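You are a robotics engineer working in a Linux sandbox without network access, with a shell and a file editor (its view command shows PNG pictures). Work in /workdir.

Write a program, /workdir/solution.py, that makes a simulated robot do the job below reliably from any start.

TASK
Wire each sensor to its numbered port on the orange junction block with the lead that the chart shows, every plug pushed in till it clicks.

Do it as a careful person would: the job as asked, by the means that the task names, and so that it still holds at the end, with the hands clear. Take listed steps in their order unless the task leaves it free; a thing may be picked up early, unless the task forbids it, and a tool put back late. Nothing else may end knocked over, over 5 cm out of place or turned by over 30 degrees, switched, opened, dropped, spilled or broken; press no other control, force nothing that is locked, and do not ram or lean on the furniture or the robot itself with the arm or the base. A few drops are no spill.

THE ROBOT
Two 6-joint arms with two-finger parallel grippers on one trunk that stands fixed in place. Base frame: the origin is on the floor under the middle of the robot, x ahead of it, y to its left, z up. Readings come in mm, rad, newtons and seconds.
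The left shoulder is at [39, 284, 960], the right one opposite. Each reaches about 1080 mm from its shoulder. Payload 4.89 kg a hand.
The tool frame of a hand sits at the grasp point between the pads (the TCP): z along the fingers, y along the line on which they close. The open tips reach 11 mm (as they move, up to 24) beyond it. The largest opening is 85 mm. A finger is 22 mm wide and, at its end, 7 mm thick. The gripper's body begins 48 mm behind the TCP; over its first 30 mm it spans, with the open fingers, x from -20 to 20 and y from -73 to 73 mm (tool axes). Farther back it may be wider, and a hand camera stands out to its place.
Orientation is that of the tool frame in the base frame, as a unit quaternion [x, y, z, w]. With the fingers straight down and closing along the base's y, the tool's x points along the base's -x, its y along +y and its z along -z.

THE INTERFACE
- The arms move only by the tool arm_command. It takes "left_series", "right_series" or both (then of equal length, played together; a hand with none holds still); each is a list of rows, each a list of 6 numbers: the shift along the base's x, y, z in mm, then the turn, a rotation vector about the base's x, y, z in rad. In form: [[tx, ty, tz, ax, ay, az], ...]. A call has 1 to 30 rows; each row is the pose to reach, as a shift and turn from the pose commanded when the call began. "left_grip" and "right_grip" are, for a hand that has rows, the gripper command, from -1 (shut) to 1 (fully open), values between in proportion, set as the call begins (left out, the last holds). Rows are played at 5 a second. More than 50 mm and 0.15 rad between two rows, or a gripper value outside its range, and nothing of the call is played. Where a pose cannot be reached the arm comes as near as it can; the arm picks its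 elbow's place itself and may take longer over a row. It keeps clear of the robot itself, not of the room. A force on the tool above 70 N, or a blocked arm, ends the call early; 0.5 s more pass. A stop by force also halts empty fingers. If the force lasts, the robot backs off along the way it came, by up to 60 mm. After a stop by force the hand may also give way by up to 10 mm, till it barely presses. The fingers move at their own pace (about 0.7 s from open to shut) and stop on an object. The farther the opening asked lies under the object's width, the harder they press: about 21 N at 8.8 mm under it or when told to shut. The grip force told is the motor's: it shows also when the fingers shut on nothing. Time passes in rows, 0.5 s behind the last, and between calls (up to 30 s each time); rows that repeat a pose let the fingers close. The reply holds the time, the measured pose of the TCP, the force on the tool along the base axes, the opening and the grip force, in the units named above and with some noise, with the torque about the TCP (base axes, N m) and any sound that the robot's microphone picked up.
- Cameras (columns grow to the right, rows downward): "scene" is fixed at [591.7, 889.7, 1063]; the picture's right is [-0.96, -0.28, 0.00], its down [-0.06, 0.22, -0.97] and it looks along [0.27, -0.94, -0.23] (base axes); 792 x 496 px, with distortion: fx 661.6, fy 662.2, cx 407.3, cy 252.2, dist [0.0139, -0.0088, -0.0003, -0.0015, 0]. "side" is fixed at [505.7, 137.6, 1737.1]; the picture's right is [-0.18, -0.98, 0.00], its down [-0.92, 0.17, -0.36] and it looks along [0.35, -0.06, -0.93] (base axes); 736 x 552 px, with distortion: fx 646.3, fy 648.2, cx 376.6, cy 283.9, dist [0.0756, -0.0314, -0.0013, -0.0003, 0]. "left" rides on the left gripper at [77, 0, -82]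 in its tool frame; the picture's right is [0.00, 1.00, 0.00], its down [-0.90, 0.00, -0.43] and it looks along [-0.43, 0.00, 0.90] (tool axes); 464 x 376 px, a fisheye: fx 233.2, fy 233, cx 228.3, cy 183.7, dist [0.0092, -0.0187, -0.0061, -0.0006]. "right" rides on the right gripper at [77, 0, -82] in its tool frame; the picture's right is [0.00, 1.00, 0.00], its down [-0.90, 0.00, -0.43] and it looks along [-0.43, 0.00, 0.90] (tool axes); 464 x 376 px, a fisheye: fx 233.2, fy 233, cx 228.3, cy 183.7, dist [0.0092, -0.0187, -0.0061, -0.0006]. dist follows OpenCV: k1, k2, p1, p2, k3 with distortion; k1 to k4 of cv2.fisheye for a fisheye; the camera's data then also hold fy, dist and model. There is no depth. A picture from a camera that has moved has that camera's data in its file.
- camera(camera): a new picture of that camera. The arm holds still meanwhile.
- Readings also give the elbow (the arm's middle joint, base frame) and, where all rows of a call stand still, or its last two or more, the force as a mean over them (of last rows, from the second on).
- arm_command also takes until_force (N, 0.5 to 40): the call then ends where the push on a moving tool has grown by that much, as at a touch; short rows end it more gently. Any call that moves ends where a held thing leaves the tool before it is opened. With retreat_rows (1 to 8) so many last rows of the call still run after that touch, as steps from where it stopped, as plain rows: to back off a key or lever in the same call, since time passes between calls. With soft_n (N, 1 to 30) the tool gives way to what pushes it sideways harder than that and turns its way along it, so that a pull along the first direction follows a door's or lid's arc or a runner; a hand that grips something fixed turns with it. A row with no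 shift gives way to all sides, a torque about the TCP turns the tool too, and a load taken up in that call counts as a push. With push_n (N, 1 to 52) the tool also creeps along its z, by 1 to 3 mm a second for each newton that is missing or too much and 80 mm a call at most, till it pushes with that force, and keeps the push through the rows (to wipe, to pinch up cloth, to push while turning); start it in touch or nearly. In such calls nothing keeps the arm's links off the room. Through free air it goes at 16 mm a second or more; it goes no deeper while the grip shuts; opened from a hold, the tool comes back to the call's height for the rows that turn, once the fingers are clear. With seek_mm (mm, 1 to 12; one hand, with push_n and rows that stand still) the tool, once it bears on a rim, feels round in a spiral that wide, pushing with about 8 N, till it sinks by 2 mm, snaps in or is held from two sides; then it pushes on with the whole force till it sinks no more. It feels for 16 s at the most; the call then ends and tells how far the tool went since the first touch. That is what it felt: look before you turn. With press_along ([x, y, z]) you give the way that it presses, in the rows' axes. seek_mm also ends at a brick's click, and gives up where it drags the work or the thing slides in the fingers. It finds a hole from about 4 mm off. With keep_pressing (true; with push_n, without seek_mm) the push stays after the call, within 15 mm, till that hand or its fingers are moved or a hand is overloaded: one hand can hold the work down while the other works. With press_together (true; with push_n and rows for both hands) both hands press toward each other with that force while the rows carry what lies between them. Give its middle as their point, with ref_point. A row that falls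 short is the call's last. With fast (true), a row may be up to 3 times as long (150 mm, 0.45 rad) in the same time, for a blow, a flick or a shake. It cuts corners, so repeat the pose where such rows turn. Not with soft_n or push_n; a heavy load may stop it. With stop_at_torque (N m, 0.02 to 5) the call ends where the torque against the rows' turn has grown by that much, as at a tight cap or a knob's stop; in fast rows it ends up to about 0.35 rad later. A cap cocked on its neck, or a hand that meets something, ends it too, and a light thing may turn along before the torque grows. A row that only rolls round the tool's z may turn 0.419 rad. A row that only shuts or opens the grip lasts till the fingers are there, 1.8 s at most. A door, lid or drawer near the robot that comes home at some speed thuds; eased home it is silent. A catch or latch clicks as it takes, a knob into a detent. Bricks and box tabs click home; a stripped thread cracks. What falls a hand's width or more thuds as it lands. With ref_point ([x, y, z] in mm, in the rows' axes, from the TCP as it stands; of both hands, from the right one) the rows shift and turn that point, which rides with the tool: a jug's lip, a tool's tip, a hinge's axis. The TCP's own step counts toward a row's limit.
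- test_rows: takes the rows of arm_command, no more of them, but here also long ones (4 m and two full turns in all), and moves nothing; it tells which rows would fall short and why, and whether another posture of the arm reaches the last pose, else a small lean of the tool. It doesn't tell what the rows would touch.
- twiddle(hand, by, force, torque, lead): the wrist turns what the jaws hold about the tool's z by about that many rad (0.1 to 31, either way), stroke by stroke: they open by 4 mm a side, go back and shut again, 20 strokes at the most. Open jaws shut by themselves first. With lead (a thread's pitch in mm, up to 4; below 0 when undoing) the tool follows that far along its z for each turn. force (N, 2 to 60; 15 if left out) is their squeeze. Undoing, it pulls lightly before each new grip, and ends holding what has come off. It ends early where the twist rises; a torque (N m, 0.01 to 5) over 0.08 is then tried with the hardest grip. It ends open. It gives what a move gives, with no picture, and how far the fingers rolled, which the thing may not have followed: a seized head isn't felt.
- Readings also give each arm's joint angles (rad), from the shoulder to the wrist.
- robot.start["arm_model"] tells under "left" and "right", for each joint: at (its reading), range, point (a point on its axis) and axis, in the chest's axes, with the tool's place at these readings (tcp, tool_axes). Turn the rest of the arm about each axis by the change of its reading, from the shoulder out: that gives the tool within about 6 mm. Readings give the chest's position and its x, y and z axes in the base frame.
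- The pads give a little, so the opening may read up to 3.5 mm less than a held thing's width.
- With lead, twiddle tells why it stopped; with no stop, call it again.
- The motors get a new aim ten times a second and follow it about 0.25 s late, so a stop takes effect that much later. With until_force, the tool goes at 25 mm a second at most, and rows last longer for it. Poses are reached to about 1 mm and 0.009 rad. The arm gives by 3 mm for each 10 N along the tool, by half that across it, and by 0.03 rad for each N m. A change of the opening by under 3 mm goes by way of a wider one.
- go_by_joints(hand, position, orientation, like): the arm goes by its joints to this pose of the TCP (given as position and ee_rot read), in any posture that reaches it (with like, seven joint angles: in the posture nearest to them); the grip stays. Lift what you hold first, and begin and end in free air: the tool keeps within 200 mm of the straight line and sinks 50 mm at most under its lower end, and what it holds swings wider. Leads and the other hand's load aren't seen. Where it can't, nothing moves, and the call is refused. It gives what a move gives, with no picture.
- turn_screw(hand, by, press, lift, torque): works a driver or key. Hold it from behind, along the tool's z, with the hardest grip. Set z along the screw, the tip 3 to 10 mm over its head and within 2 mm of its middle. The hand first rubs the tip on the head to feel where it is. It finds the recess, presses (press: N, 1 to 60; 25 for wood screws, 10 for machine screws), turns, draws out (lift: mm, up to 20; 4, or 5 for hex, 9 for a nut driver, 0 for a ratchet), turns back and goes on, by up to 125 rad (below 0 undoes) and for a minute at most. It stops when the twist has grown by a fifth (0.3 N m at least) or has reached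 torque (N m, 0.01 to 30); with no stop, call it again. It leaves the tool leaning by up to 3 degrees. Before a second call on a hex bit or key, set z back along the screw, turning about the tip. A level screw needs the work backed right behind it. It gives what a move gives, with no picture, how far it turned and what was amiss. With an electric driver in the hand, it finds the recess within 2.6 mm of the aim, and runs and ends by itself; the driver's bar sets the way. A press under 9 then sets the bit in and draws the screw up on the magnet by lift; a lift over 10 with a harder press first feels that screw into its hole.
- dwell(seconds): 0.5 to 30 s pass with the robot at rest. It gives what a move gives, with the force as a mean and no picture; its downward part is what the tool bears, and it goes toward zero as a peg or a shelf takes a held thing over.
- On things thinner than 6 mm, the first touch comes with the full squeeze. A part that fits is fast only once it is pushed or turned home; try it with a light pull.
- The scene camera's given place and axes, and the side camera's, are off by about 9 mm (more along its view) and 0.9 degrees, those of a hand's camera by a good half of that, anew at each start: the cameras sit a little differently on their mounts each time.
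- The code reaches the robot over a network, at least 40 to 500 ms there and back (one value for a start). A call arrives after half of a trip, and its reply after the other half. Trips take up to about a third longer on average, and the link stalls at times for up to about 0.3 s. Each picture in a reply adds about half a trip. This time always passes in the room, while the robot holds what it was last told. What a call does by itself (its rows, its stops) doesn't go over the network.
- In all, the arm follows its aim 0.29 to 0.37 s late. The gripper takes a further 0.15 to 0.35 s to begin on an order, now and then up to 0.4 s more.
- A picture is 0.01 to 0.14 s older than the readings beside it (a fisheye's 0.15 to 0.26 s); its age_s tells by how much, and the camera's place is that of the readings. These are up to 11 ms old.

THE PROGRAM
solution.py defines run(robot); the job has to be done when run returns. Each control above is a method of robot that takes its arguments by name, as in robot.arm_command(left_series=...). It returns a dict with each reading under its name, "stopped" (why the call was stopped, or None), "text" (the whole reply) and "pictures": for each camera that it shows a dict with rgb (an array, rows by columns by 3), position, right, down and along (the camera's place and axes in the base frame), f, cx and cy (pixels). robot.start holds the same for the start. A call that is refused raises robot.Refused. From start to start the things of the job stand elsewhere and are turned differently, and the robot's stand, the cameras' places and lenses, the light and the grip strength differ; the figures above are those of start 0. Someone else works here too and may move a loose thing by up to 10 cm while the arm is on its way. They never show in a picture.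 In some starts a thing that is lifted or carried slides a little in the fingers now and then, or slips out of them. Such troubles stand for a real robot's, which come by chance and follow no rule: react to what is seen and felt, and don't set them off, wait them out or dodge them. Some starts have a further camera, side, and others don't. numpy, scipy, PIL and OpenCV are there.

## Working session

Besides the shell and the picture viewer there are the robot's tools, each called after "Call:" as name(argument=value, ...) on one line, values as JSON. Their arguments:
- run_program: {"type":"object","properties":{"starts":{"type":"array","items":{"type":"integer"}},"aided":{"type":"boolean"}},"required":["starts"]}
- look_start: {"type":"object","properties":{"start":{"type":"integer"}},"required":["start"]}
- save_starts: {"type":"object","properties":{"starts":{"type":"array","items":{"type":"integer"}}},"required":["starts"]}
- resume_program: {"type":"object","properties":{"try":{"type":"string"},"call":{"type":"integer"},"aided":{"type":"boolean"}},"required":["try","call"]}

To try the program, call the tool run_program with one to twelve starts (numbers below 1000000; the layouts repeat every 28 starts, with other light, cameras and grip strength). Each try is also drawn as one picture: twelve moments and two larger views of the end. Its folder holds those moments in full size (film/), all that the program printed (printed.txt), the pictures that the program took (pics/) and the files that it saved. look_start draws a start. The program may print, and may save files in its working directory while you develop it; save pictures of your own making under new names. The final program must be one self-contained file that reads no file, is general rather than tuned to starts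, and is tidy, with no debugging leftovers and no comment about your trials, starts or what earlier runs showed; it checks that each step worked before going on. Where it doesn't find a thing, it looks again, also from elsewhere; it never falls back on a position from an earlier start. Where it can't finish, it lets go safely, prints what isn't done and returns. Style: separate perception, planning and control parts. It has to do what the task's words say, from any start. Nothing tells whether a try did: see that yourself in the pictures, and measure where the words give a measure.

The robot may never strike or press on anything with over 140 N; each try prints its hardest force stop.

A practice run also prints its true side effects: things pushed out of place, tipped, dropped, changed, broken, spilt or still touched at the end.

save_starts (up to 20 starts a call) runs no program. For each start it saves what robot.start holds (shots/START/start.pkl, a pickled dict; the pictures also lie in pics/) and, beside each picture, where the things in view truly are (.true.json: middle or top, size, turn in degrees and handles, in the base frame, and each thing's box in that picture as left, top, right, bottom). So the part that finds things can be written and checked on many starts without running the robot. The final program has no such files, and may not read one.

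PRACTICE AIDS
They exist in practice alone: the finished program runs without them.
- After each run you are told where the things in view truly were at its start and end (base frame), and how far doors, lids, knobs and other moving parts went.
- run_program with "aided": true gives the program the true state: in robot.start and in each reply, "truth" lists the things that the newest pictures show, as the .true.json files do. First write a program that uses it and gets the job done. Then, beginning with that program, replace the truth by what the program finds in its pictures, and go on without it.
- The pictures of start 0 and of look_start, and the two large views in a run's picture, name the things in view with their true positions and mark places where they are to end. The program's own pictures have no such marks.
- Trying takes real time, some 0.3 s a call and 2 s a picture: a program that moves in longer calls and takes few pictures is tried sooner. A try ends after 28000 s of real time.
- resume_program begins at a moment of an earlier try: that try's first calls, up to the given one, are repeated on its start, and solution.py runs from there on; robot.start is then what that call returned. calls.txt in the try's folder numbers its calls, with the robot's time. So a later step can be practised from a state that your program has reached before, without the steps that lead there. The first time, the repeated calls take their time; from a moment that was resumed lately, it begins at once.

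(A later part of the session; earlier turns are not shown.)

View /workdir/tmp/a.png

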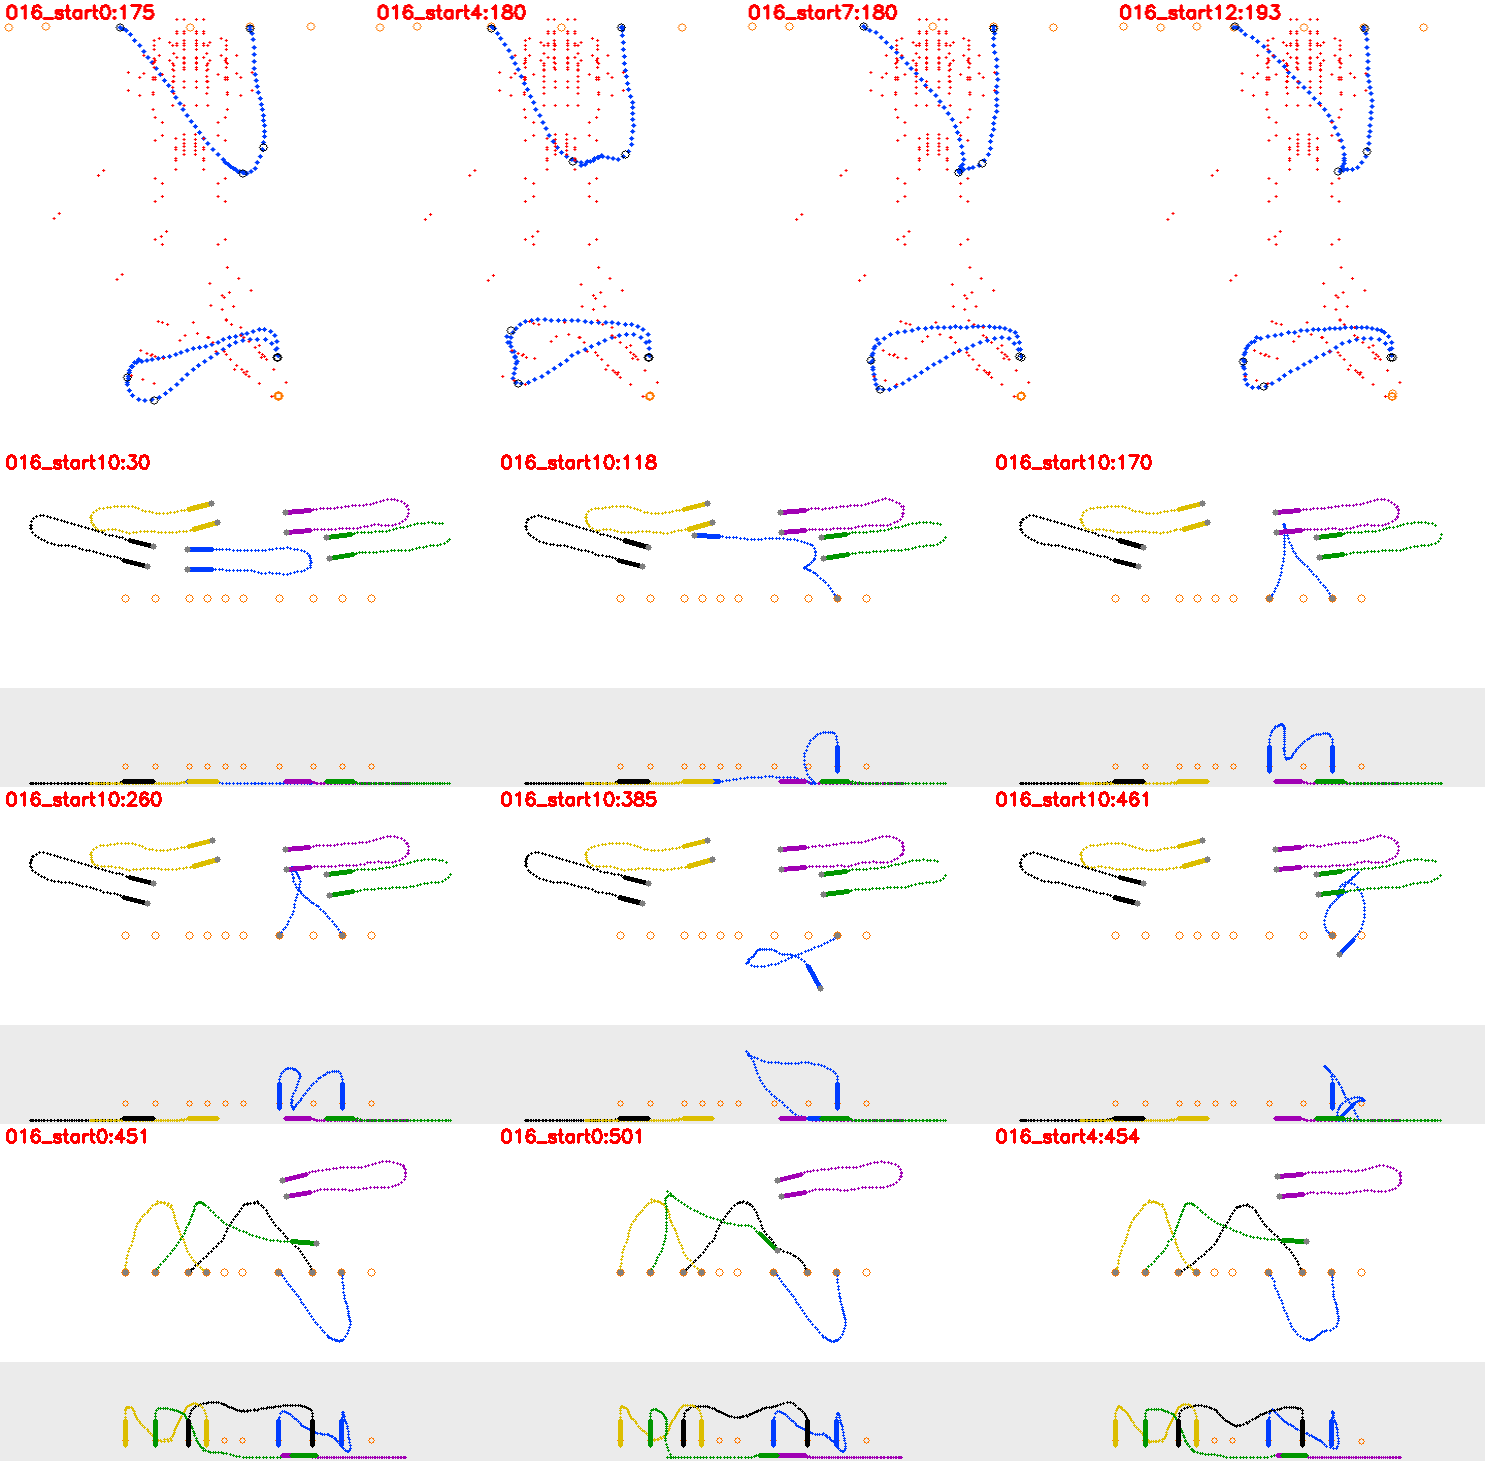

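```bash
cd /workdir && wc -l src/*.py && cat src/00_head.py src/50_arm.py
```

```text
  157 src/00_head.py
  137 src/10_view.py
  192 src/12_panel.py
   90 src/14_chart.py
  329 src/16_plug.py
   85 src/30_kin.py
  545 src/32_plan.py
   82 src/50_arm.py
  351 src/52_job.py
 1968 total
"""Wire each sensor to the port that the chart gives it.

Perception  calibrates the hand cameras on the sockets, reads the chart, finds plugs and cables.
Planning    chooses the next plug, a grip for it and the poses that take it to its socket.
Control     moves the arms and checks every step.

Lengths are in mm and angles in rad, in the base frame unless a name says otherwise.
"""
from collections import defaultdict
from dataclasses import dataclass, field
from functools import lru_cache, partial
from itertools import permutations, product

import cv2
import numpy as np
from scipy import ndimage
from scipy.optimize import least_squares, linear_sum_assignment
from scipy.spatial import cKDTree
from scipy.spatial.transform import Rotation

SIDES = ("left", "right")
OUTWARD = {"left": 1.0, "right": -1.0}
AHEAD, LEFTWARD, UP = np.eye(3)

# A plug, measured back from its tip: black pin, metal nut, coloured body, strain relief.
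PIN_END, NUT_END, BODY_END, PLUG_LENGTH = 10.0, 24.0, 44.5, 55.0
PIN_RADIUS, PLUG_RADIUS, CABLE_RADIUS = 4.0, 7.0, 2.5
CABLE_LENGTH = 480.0

# The junction block and the sensors.
BLOCK_LENGTH = 250.0
SOCKET_HEIGHT = 40.0
LABEL_TO_PORT = 23.0

# The room that the chart takes up, from the middle of its number fields.
CHART_MIDDLE, CHART_HALF_SIZE = np.array([-165.0, 25.0, -40.0]), np.array([220.0, 160.0, 40.0])

# The hand, in its tool frame.
CAMERA_PLACE, CAMERA_BODY, PALM = np.array([[77.0, 0.0, -82.0], [83.0, 0.0, -94.0], [0.0, 0.0, -90.0]])
FINGER_TIP, PAD_HALF_WIDTH, FULL_OPENING = 23.5, 11.0, 85.0

# How the work is done.
GRIP_SPOT = 33.0
RELEASE_OPENING = 24.0
SLACK_SHARE = 0.8
FREE_HEIGHT = 315.0
MOST_STEPS = 32


class Trouble(Exception):
    """A step did not work."""


class Slip(Trouble):
    """A lead has slipped out of the fingers."""


def unit(v):
    v = np.asarray(v, float)
    return v / (np.linalg.norm(v, axis=-1, keepdims=True) + 1e-12)


def level(v):
    """The horizontal part of a vector."""
    return np.asarray(v, float) * [1.0, 1.0, 0.0]


def turn(rotation_vector):
    return Rotation.from_rotvec(rotation_vector).as_matrix()


def turn_between(start_axes, end_axes):
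    return Rotation.from_matrix(end_axes @ start_axes.T).as_rotvec()


def angle_between(a, b):
    return float(np.arccos(np.clip(unit(a) @ unit(b), -1.0, 1.0)))


def frame(z, x_hint):
    """Axes (as columns) with the given z, and with x as near to the hint as can be."""
    z = unit(z)
    x = unit(x_hint - z * (x_hint @ z))
    return np.column_stack([x, np.cross(z, x), z])


def joined(clouds):
    return np.vstack([np.empty((0, 3)), *(np.reshape(cloud, (-1, 3)) for cloud in clouds)])


def ramp(value, zero_at, one_at):
    return np.clip((value - zero_at) / (one_at - zero_at), 0.0, 1.0)


@dataclass
class Pose:
    place: np.ndarray
    axes: np.ndarray

    def shifted(self, by):
        return Pose(self.place + by, self.axes)

    def turned(self, rotation_vector, pivot):
        rotation = turn(rotation_vector)
        return Pose(pivot + rotation @ (self.place - pivot), rotation @ self.axes)

    def to_base(self, points):
        return points @ self.axes.T + self.place

    def from_base(self, points):
        return (points - self.place) @ self.axes


@dataclass
class Box:
    pose: Pose
    half: np.ndarray

    def corners(self, margin=0.0):
        return self.pose.to_base(np.array(list(product((-1, 1), repeat=3))) * (self.half + margin))

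    def distance(self, points):
        """Distance of points from the box, below zero inside."""
        beyond = np.abs(self.pose.from_base(points)) - self.half
        return np.linalg.norm(np.maximum(beyond, 0.0), axis=-1) + np.minimum(beyond.max(axis=-1), 0.0)


@lru_cache(maxsize=None)
def hand_boxes(opening):
    """The hand's shape in its tool frame. The first two boxes are the fingertips."""
    def box(centre, half, rotation=(0.0, 0.0, 0.0)):
        return Box(Pose(np.array(centre, float), turn(rotation)), np.array(half, float))

    inner = opening / 2
    tip = FINGER_TIP - (inner - 7.0) ** 2 / 100
    swing = np.arcsin((inner - 7.0) / 57)
    boxes = [box((0, s * (inner + 3.7), tip - 19), (PAD_HALF_WIDTH, 3.7, 19)) for s in (-1, 1)]
    for s in (-1, 1):
        boxes += [box((0, s * (inner + 16), tip - 44), (14, 16, 7)),
                  box((0, s * (inner / 2 + 9), tip / 2 - 66), (19, 6, 28), (-s * swing, 0, 0)),
                  box((0, s * (0.58 * inner + 40), 0.4 * tip - 0.4 * inner - 47), (14, 7, 32),
                      (s * (0.66 - 0.017 * inner), 0, 0))]
    return boxes + [box((0, 0, -71), (13, 40, 23)),
                    box((0, 0, -186), (30, 38, 96)),
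                    box((0, 0, -186), (38, 30, 96)),
                    box((-43, 0, -94), (13, 18, 18)),
                    box(CAMERA_BODY, (15, 15, 13), (0, -0.445, 0)),
                    box((54, 0, -109), (19, 6, 5), (0, -0.445, 0))]


@lru_cache(maxsize=None)
def hand_points(opening):
    """Points all over the hand, in its tool frame."""
    steps = np.array(list(product((-1, 1), (-1, 1), (-1, 0, 1))))
    return joined(box.pose.to_base(steps * box.half) for box in hand_boxes(opening))


# ======================================================================================
# Control
# ======================================================================================

class Arms:
    """Moves both arms and keeps their latest readings."""

    ROWS_PER_CALL = 20
    GIVE = 0.45

    def __init__(self, robot):
        self.robot = robot
        self.readings = dict(robot.start)
        self.kinematics = {side: Kinematics(side, robot.start) for side in SIDES}
        self.sounds = []
        self.tugged = False

    def pose(self, side):
        return Pose(np.array(self.readings[f"{side}_position"], float),
                    Rotation.from_quat(self.readings[f"{side}_ee_rot"]).as_matrix())

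    def gap(self, side):
        return self.readings[f"{side}_finger_gap"]

    def force(self, side):
        return np.array(self.readings.get(f"{side}_mean force", self.readings[f"{side}_wrist_force"]), float)

    def picture(self, side):
        return self.robot.camera(camera=side)["pictures"][side]

    def play(self, paths, openings=None, **options):
        """Play one call of poses for one hand or both. Returns why it stopped early, or None."""
        for side, path in paths.items():
            now = self.pose(side)
            options[f"{side}_series"] = [
                [*(pose.place - now.place).tolist(), *turn_between(now.axes, pose.axes).tolist()] for pose in path]
        for side, opening in (openings or {}).items():
            options[f"{side}_grip"] = 2.0 * opening / FULL_OPENING - 1.0
        self.readings = self.robot.arm_command(**options)
        if self.readings.get("heard"):
            self.sounds.append(str(self.readings["heard"]))
        return self.readings["stopped"]

    def move(self, goals, openings=None, step=40.0, step_angle=0.125, **options):
        """Take each named hand through its list of poses and let it settle. Returns why it stopped, or None."""
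        paths = {side: self.kinematics[side].path(self.pose(side), poses, step, step_angle)
                 for side, poses in goals.items()}
        length = max(map(len, paths.values())) + 1
        paths = {side: path + path[-1:] * (length - len(path)) for side, path in paths.items()}
        for first in range(0, length, self.ROWS_PER_CALL):
            part = {side: path[first:first + self.ROWS_PER_CALL] for side, path in paths.items()}
            stopped = self.play(part, openings if first == 0 else None, **options)
            if stopped:
                return stopped
            if any(np.linalg.norm(self.force(side)) > options.get("until_force", np.inf) + 1.5 for side in part):
                return "the force grew"
            if any(np.linalg.norm(self.pose(side).place - path[-1].place) > 8.0
                   or np.linalg.norm(turn_between(self.pose(side).axes, path[-1].axes)) > 0.022
                   for side, path in part.items()):
                return "the arm fell short"
        return None

    def ease(self, side, poses, step=2.5, tug=2.2):
        """Move so slowly that a tug stops the hand before it pulls a plug out. Returns why it stopped, or None."""
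        stopped = self.move({side: poses}, step=step, step_angle=step / 110, until_force=tug)
        self.tugged |= stopped is not None
        DEBUG("TUG", stopped[:20], self.force(side), self.pose(side).place) if stopped else 0  # DEV
        return stopped

    def heard(self, *words):
        return any(word in sound for word in words for sound in self.sounds)

    def relax(self, side):
        """Take back the push that a hand still exerts downward."""
        push = self.force(side)[2]
        if push > 3:
            self.play({side: [self.pose(side).shifted(self.GIVE * push * UP)] * 2})

    def grip(self, side, opening):
        self.play({side: [self.pose(side)] * 3}, {side: opening})
```

```bash
cd /workdir && cat src/52_job.py
```

```text
# The cameras' spread, depth and height from the panel's middle, and the hands' lean.
# From the first two places no cable can reach the hands.
SURVEY_PLACES = ((150, -70, 395, 0.2), (180, -300, 300, 0.3), (100, -130, 280, 0.22), (250, -20, 235, 0.3),
                 (120, 30, 225, 0.15), (380, -60, 260, 0.1))

# Turns about the tool's x and y, each with an opening, that tip a cable off the camera, a pad or a knuckle.
FREEING_TRIES = (((0.0, -0.8), 24.0), ((0.0, 0.0), 85.0), ((1.0, 0.0), 24.0), ((-1.0, 0.0), 24.0), ((0.0, 1.0), 24.0),
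                 ((0.0, -1.4), 24.0), ((0.7, -0.9), 50.0), ((-0.7, -0.9), 12.0))


class Job:
    """Carries the wiring out step by step."""

    def __init__(self, robot):
        self.arms = Arms(robot)
        self.mounts = {side: np.zeros(6) for side in SIDES}
        self.bench = None
        self.views = []
        self.efforts = defaultdict(Effort)

    # ---- Looking ----

    def go(self, poses, openings=None):
        """Take empty hands to poses, over the cables that are known."""
        arms, ways = self.arms, {side: [pose] for side, pose in poses.items()}
        if self.bench:
            ways = {side: clear_way([arms.pose(side), *way], self.bench, arms.kinematics[side]) for side, way in ways.items()}
        stopped = arms.move(ways, openings)
        if stopped:
            raise Trouble(f"a move ended early: {stopped}")

    def view(self, side):
        hands = [(self.arms.pose(each), round(self.arms.gap(each))) for each in SIDES]
        return View(self.arms.picture(side), self.mounts[side], hands)

    def look(self, poses):
        self.go(poses, dict.fromkeys(poses, FULL_OPENING))
        return [self.view(side) for side in poses]

    def study_panel(self, attempt):
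        """Find the block, then measure its ports and the sensors from several sides."""
        ahead, aside, height = ((620, 0, 1130), (560, 90, 1190), (660, -90, 1160), (500, 0, 1230))[attempt]
        views = self.look({side: camera_pose(np.array([ahead, aside + 150 * OUTWARD[side], height]), AHEAD, 0.1)
                           for side in SIDES})
        block = find_block(views)

        def look_at_block(spread, swing, slant, distance):
            return self.look({side: aimed_pose(block.place - OUTWARD[side] * spread * block.axes[:, 0],
                                               turn(OUTWARD[side] * swing * UP) @ block.axes[:, 1],
                                               slant + 0.05 * attempt, distance + 10 * attempt) for side in SIDES})

        views += look_at_block(120, 0.0, 0.15, 260)
        ports = find_ports(views, block)
        block = row_pose(ports)
        for place in ((160, -0.8, 0.55, 190), (170, 0.0, 0.65, 175), (150, 1.3, -0.2, 185)):
            views += look_at_block(*place)
        for mount in self.mounts.values():
            mount[:] = 0.0
        return measure_panel(views, list(self.mounts.values()), ports)

    def study_chart(self, panel, attempt):
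        aside, distance = ((150, 390), (260, 420), (0, 420), (-180, 440), (120, 480))[attempt]
        return read_chart(self.look({
            side: aimed_pose(panel.block.to_base(np.array([aside - 100 * OUTWARD[side], 370, 110])),
                             panel.away, 1.15, distance) for side in SIDES}), panel)

    def study(self):
        panel = first_success(self.study_panel, 4)
        chart = first_success(lambda attempt: self.study_chart(panel, attempt), 5)
        self.bench = Bench(panel, chart)

    def survey(self):
        """Check the seated plugs, find the loose ones and trace the cables. While a plug is missing, look further."""
        bench, self.views = self.bench, []
        for count, place in enumerate(SURVEY_PLACES, 1):
            self.views += self.look(survey_poses(bench.panel, *place))
            if count == 2:
                bench.loose = []
                bench.trace_cables(self.views)
            if count < 4:
                continue
            if count == 4:
                bench.check_seats(self.views, self.arms.tugged)
                self.arms.tugged = False
            wanted = {wire.colour: len(bench.open_sockets(wire)) for wire in bench.chart.wires}
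            bench.loose = [plug for colour, number in wanted.items() if number
                           for plug in find_plugs(self.views, colour, bench)[:number]
                           if plug.likeness > SURE or not self.efforts[colour].failures]
            if sum(plug.likeness > SURE for plug in bench.loose) == sum(wanted.values()):
                break
        bench.trace_cables(self.views)
        DEBUG_SURVEY(self)  # DEV

    # ---- Taking a plug ----

    def follow(self, side, plug):
        """Look closely at a loose plug and bring its place up to date. Returns whether it had moved."""
        def likeness(candidate):
            return plug_likeness(close, plug_maps(close, plug.colour), candidate.middle[None], candidate.axis[None],
                                 shown_weights(close, candidate))[0]

        bench, close = self.bench, self.view(side)
        seen = fit_plug([*self.views, close], plug, bench.plug_height)
        others = [other for other in find_plugs([close], plug.colour, bench)
                  if np.linalg.norm(other.middle - plug.middle) < 30 and other.axis @ plug.axis > 0.5]
        moved = bool(others) and likeness(others[0]) > likeness(seen) + 0.12
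        seen = others[0] if moved else seen
        DEBUG_PLUG(self, f"close {likeness(seen):.2f}" + " MOVED" * int(moved), seen)  # DEV
        if likeness(seen) < 0.33:
            raise Trouble(f"the {plug.colour} plug is not where it was")
        self.views = [close] if moved else [*self.views, close]
        plug.middle, plug.axis = seen.middle, seen.axis
        return moved

    def approach(self, step):
        """Bring the open fingers just above a plug or cable. Returns the grip for where it lies now."""
        arms, bench, grip, side = self.arms, self.bench, step.grip, step.grip.side
        arm, loose = {side: arms.kinematics[side]}, grip.plug in bench.loose
        self.go({side: rising_pose(arms.pose(side), bench.panel),
                 other_side(side): parking_pose(other_side(side), bench.panel)})
        self.go({side: Pose(rising_pose(grip.way[0], bench.panel).place, grip.way[0].axes)},
                {side: 45.0 if loose else grip.opening})
        arms.move({side: [grip.way[0].shifted(75 * UP)]}, step=20)
        for height in (25, 20):
            if loose and (self.follow(side, step.plug) or grip is step.grip):
                grip = best_grip(step.plug, FOR_PLUGGING if step.action == PLUG_IN else FOR_LIFTING, bench, arm, 9.5)
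            if grip is None:
                raise Trouble(f"there is no room to take the {step.plug.colour} plug")
            arms.move({side: [grip.way[0].shifted(height * UP)]}, {side: grip.opening}, step=10, until_force=6)
        DEBUG_GRIP(self, grip)  # DEV
        return grip

    def take(self, grip):
        """Close the fingers on a plug or its cable. Returns the plug in the tool frame."""
        arms, side, goal = self.arms, grip.side, grip.way[-1]
        for pose in grip.way:
            arms.move({side: [pose]}, step=4, until_force=4)
            DEBUG("landed", arms.pose(side).place - pose.place, arms.force(side))  # DEV
            if arms.pose(side).place[2] - pose.place[2] > 3.0:
                raise Trouble(f"the fingers met something beside the {grip.plug.colour} plug")
        arms.grip(side, 0.0)
        DEBUG("gap", arms.gap(side), arms.readings[side + "_gripper_force"], arms.force(side))  # DEV
        if abs(arms.gap(side) - 2 * radius_at(grip.from_tip)) > 2.8:
            raise Trouble(f"the fingers stopped {arms.gap(side):.1f} mm apart at the {grip.plug.colour} lead")
        held = grip.held.to_base(goal).from_base(arms.pose(side))
        arms.relax(side)
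        return Plug(held.colour, held.middle * [1, 0, 1], unit(held.axis * [1, 0, 1]))

    def holds(self, side):
        return 1.5 < self.arms.gap(side) < RELEASE_OPENING - 4

    def carry(self, side, way):
        """Follow a way with a lead in the hand. Where something holds it up, go back a little and try higher."""
        arms = self.arms
        for _ in range(3):
            start = arms.pose(side)
            stopped = arms.ease(side, way, step=3.5)
            if not self.holds(side):
                raise Slip(f"the lead has slipped out of the {side} hand")
            if not stopped:
                return
            way = [start, *way]
            passed = np.argmin([np.linalg.norm(pose.place - arms.pose(side).place) for pose in way])
            way = way[max(0, passed - 2):]
            arms.move({side: way[:1]}, step=10)
            way = [*(pose.shifted(35 * UP) for pose in way), way[-1]]
        raise Trouble(f"the {side} hand was held up")

    def lay_down(self, grip, held, socket):
        """Put the held plug on a free spot of the table."""
        arms, bench, side = self.arms, self.bench, grip.side
        goal = laying_pose(held, grip, arms.pose(side), socket, bench, arms.kinematics)
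        if goal is None:
            raise Trouble(f"there is no free spot for the {held.colour} plug")
        DEBUG_PLUG(self, "lay", held.to_base(goal))  # DEV
        self.carry(side, laying_way(held, grip, arms.pose(side), goal, bench, arms.kinematics[side]))
        arms.move({side: [goal]}, step=4, until_force=3)

    # ---- Plugging in ----

    def inspect(self, side, held):
        """See how the plug lies in the fingers now."""
        arms, watcher = self.arms, other_side(side)
        pose = watching_pose(watcher, held.to_base(arms.pose(side)).middle, self.bench, arms.kinematics[watcher])
        above = Pose(rising_pose(pose, self.bench.panel).place, pose.axes)
        self.go({watcher: above}, {watcher: 40.0})
        arms.ease(watcher, [pose], step=5.0)
        seen = fit_held_plug(self.view(side), self.view(watcher), arms.pose(side), held)
        DEBUG_HELD(self, side, held, seen)  # DEV
        if arms.ease(watcher, [above], step=3.5):
            self.withdraw(watcher, 0.0)
        self.go({watcher: parking_pose(watcher, self.bench.panel)})
        if seen.likeness < 0.38 or abs(seen.axis[1]) > 0.2:
            raise Trouble(f"the {held.colour} plug sits badly in the fingers")
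        return seen

    def push(self, side, force, rows=12, **options):
        """Press straight down. Returns whether that made a click."""
        self.arms.play({side: [self.arms.pose(side)] * rows}, push_n=force, press_along=[0, 0, -1], **options)
        return self.arms.heard("snap", "click")

    def press_home(self, side, held, socket, heading, sweep):
        """Lower the plug into its socket and push till it clicks. Returns whether it did.

        With a sweep the pin comes in from that side, which pushes a cable off the socket."""
        arms = self.arms

        def lower(height, aside=0.0, **options):
            arms.move({side: [plugging_pose(held, socket + height * UP + aside, heading)]}, **options)

        def depth():
            return socket[2] - held.to_base(arms.pose(side)).tip[2]

        arms.sounds.clear()
        lower(25, sweep, step=12)
        lower(3, sweep, step=4, until_force=5)
        DEBUG("low", held.to_base(arms.pose(side)).tip - socket, arms.force(side))  # DEV
        if depth() < -9:
            return False
        lower(2.5, step=3, until_force=5)
        lower(-6, step=2, until_force=4)
        DEBUG("touch", held.to_base(arms.pose(side)).tip - socket, arms.force(side))  # DEV
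        if depth() < -3.5 or not self.holds(side):
            return False
        clicked = self.push(side, 14)
        DEBUG("push", depth(), arms.force(side), arms.sounds)  # DEV
        if not clicked and depth() < 3 and self.holds(side):
            clicked = self.push(side, 20, rows=3, seek_mm=5)
            DEBUG("seek", arms.readings.get(f"the {side} tool went since the first touch"), depth(), arms.sounds)  # DEV
        for force in (21, 29):
            if not clicked and 2 < depth() < 14 and self.holds(side):
                clicked = self.push(side, force, rows=8)
                DEBUG("push", force, depth(), arms.force(side), arms.sounds)  # DEV
        return clicked

    def plug_in(self, grip, held, socket):
        """Take the held plug to its socket and click it in. If that fails, lay it down again."""
        arms, bench, side = self.arms, self.bench, grip.side
        arm, seat = arms.kinematics[side], seated_plug(held.colour, socket)

        def heading_for(hold):
            heading = plugging_heading(hold, seat, bench, arm)
            if heading is None:
                raise Trouble(f"the {hold.colour} plug cannot be put in as it is held")
            return heading

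        try:
            self.carry(side, carrying_way(held, arms.pose(side), socket, heading_for(held), bench, arm))
            for sweep in (0.0, -16.0, 16.0):
                held = self.inspect(side, held)
                heading = heading_for(held)
                if self.press_home(side, held, socket, heading, sweep * bench.panel.away):
                    bench.seated.append(seat)
                    return
                arms.relax(side)
                self.carry(side, [plugging_pose(held, socket + 60 * UP, heading)])
            raise Trouble(f"the {held.colour} plug did not click")
        except Trouble:
            if self.holds(side):
                self.lay_down(grip, held, socket)
            raise

    def withdraw(self, side, back):
        """Draw a hand back along itself and up out of the cables. If one clings to it, tip it off in several ways."""
        arms, panel = self.arms, self.bench.panel
        pose = arms.pose(side).shifted(-back * arms.pose(side).axes[:, 2])
        if not arms.ease(side, [pose, rising_pose(pose, panel)]):
            return
        for tilt, opening in FREEING_TRIES:
            DEBUG_LOOK(self)  # DEV
            slack, *rise = freeing_way(arms.pose(side), tilt, panel)
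            arms.ease(side, [slack], step=2.0, tug=4.0)
            arms.grip(side, opening)
            if not arms.ease(side, [Pose(level(arms.pose(side).place) + each.place * UP, each.axes) for each in rise],
                             step=1.8, tug=2.8):
                return
        raise Trouble(f"a cable clings to the {side} hand")

    def let_go(self, side, back=30.0):
        self.arms.relax(side)
        self.arms.grip(side, max(RELEASE_OPENING, self.arms.gap(side)))
        self.withdraw(side, back)

    def do(self, step):
        arms, bench, side, effort = self.arms, self.bench, step.grip.side, self.efforts[step.plug.colour]
        effort.steps += step.action != PRESS
        try:
            grip = self.approach(step)
            held = self.take(grip)
            bench.loose = [plug for plug in bench.loose if plug is not step.plug]
            if step.action == PLUG_IN:
                self.plug_in(grip, held, step.socket)
                effort.steps = 0
            elif step.action == PRESS:
                self.push(side, 21)
                bench.strained.remove(step.plug)
            elif step.action == LAY_DOWN:
                if step.plug not in bench.seated and is_fenced(step.plug, step.plug.middle, bench):
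                    self.carry(side, drawing_way(held, grip, arms.pose(side), bench, arms.kinematics[side]))
                self.lay_down(grip, held, step.socket)
            else:
                arms.ease(side, flipping_way(step.plug, grip.from_tip, held, arms.pose(side), bench))
            effort.failures = 0
        except Trouble as trouble:
            print(f"Trying again: {trouble}.")
            effort.failures += not isinstance(trouble, Slip)
        self.let_go(side, 100.0 if step.action == FLIP else 30.0)

    def wire_all(self):
        for _ in range(MOST_STEPS):
            self.survey()
            step = next_step(self.bench, self.arms.kinematics, self.efforts)
            if step is None:
                return
            DEBUG_STEP(self, step)  # DEV
            self.do(step)

    def stand_back(self):
        self.go({side: rising_pose(self.arms.pose(side), self.bench.panel) for side in SIDES})

    def unfinished(self):
        """The colours of the leads that are not known to be home at both ends."""
        return [wire.colour for wire in self.bench.chart.wires
                if self.bench.open_sockets(wire) or any(plug.colour == wire.colour for plug in self.bench.strained)]


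def other_side(side):
    return SIDES[side == "left"]


def first_success(action, attempts):
    """The result of the first numbered attempt at an action that meets no trouble."""
    for attempt in range(attempts - 1):
        try:
            return action(attempt)
        except Trouble as trouble:
            print(f"Looking again: {trouble}.")
    return action(attempts - 1)


def run(robot):
    job = Job(robot)
    DEBUG_START(job)  # DEV
    try:
        job.study()
        job.wire_all()
        job.stand_back()
    except Trouble as trouble:
        print(f"Giving up: {trouble}.")
    DEBUG_END(job)  # DEV
    print("Not wired:", job.unfinished())
```

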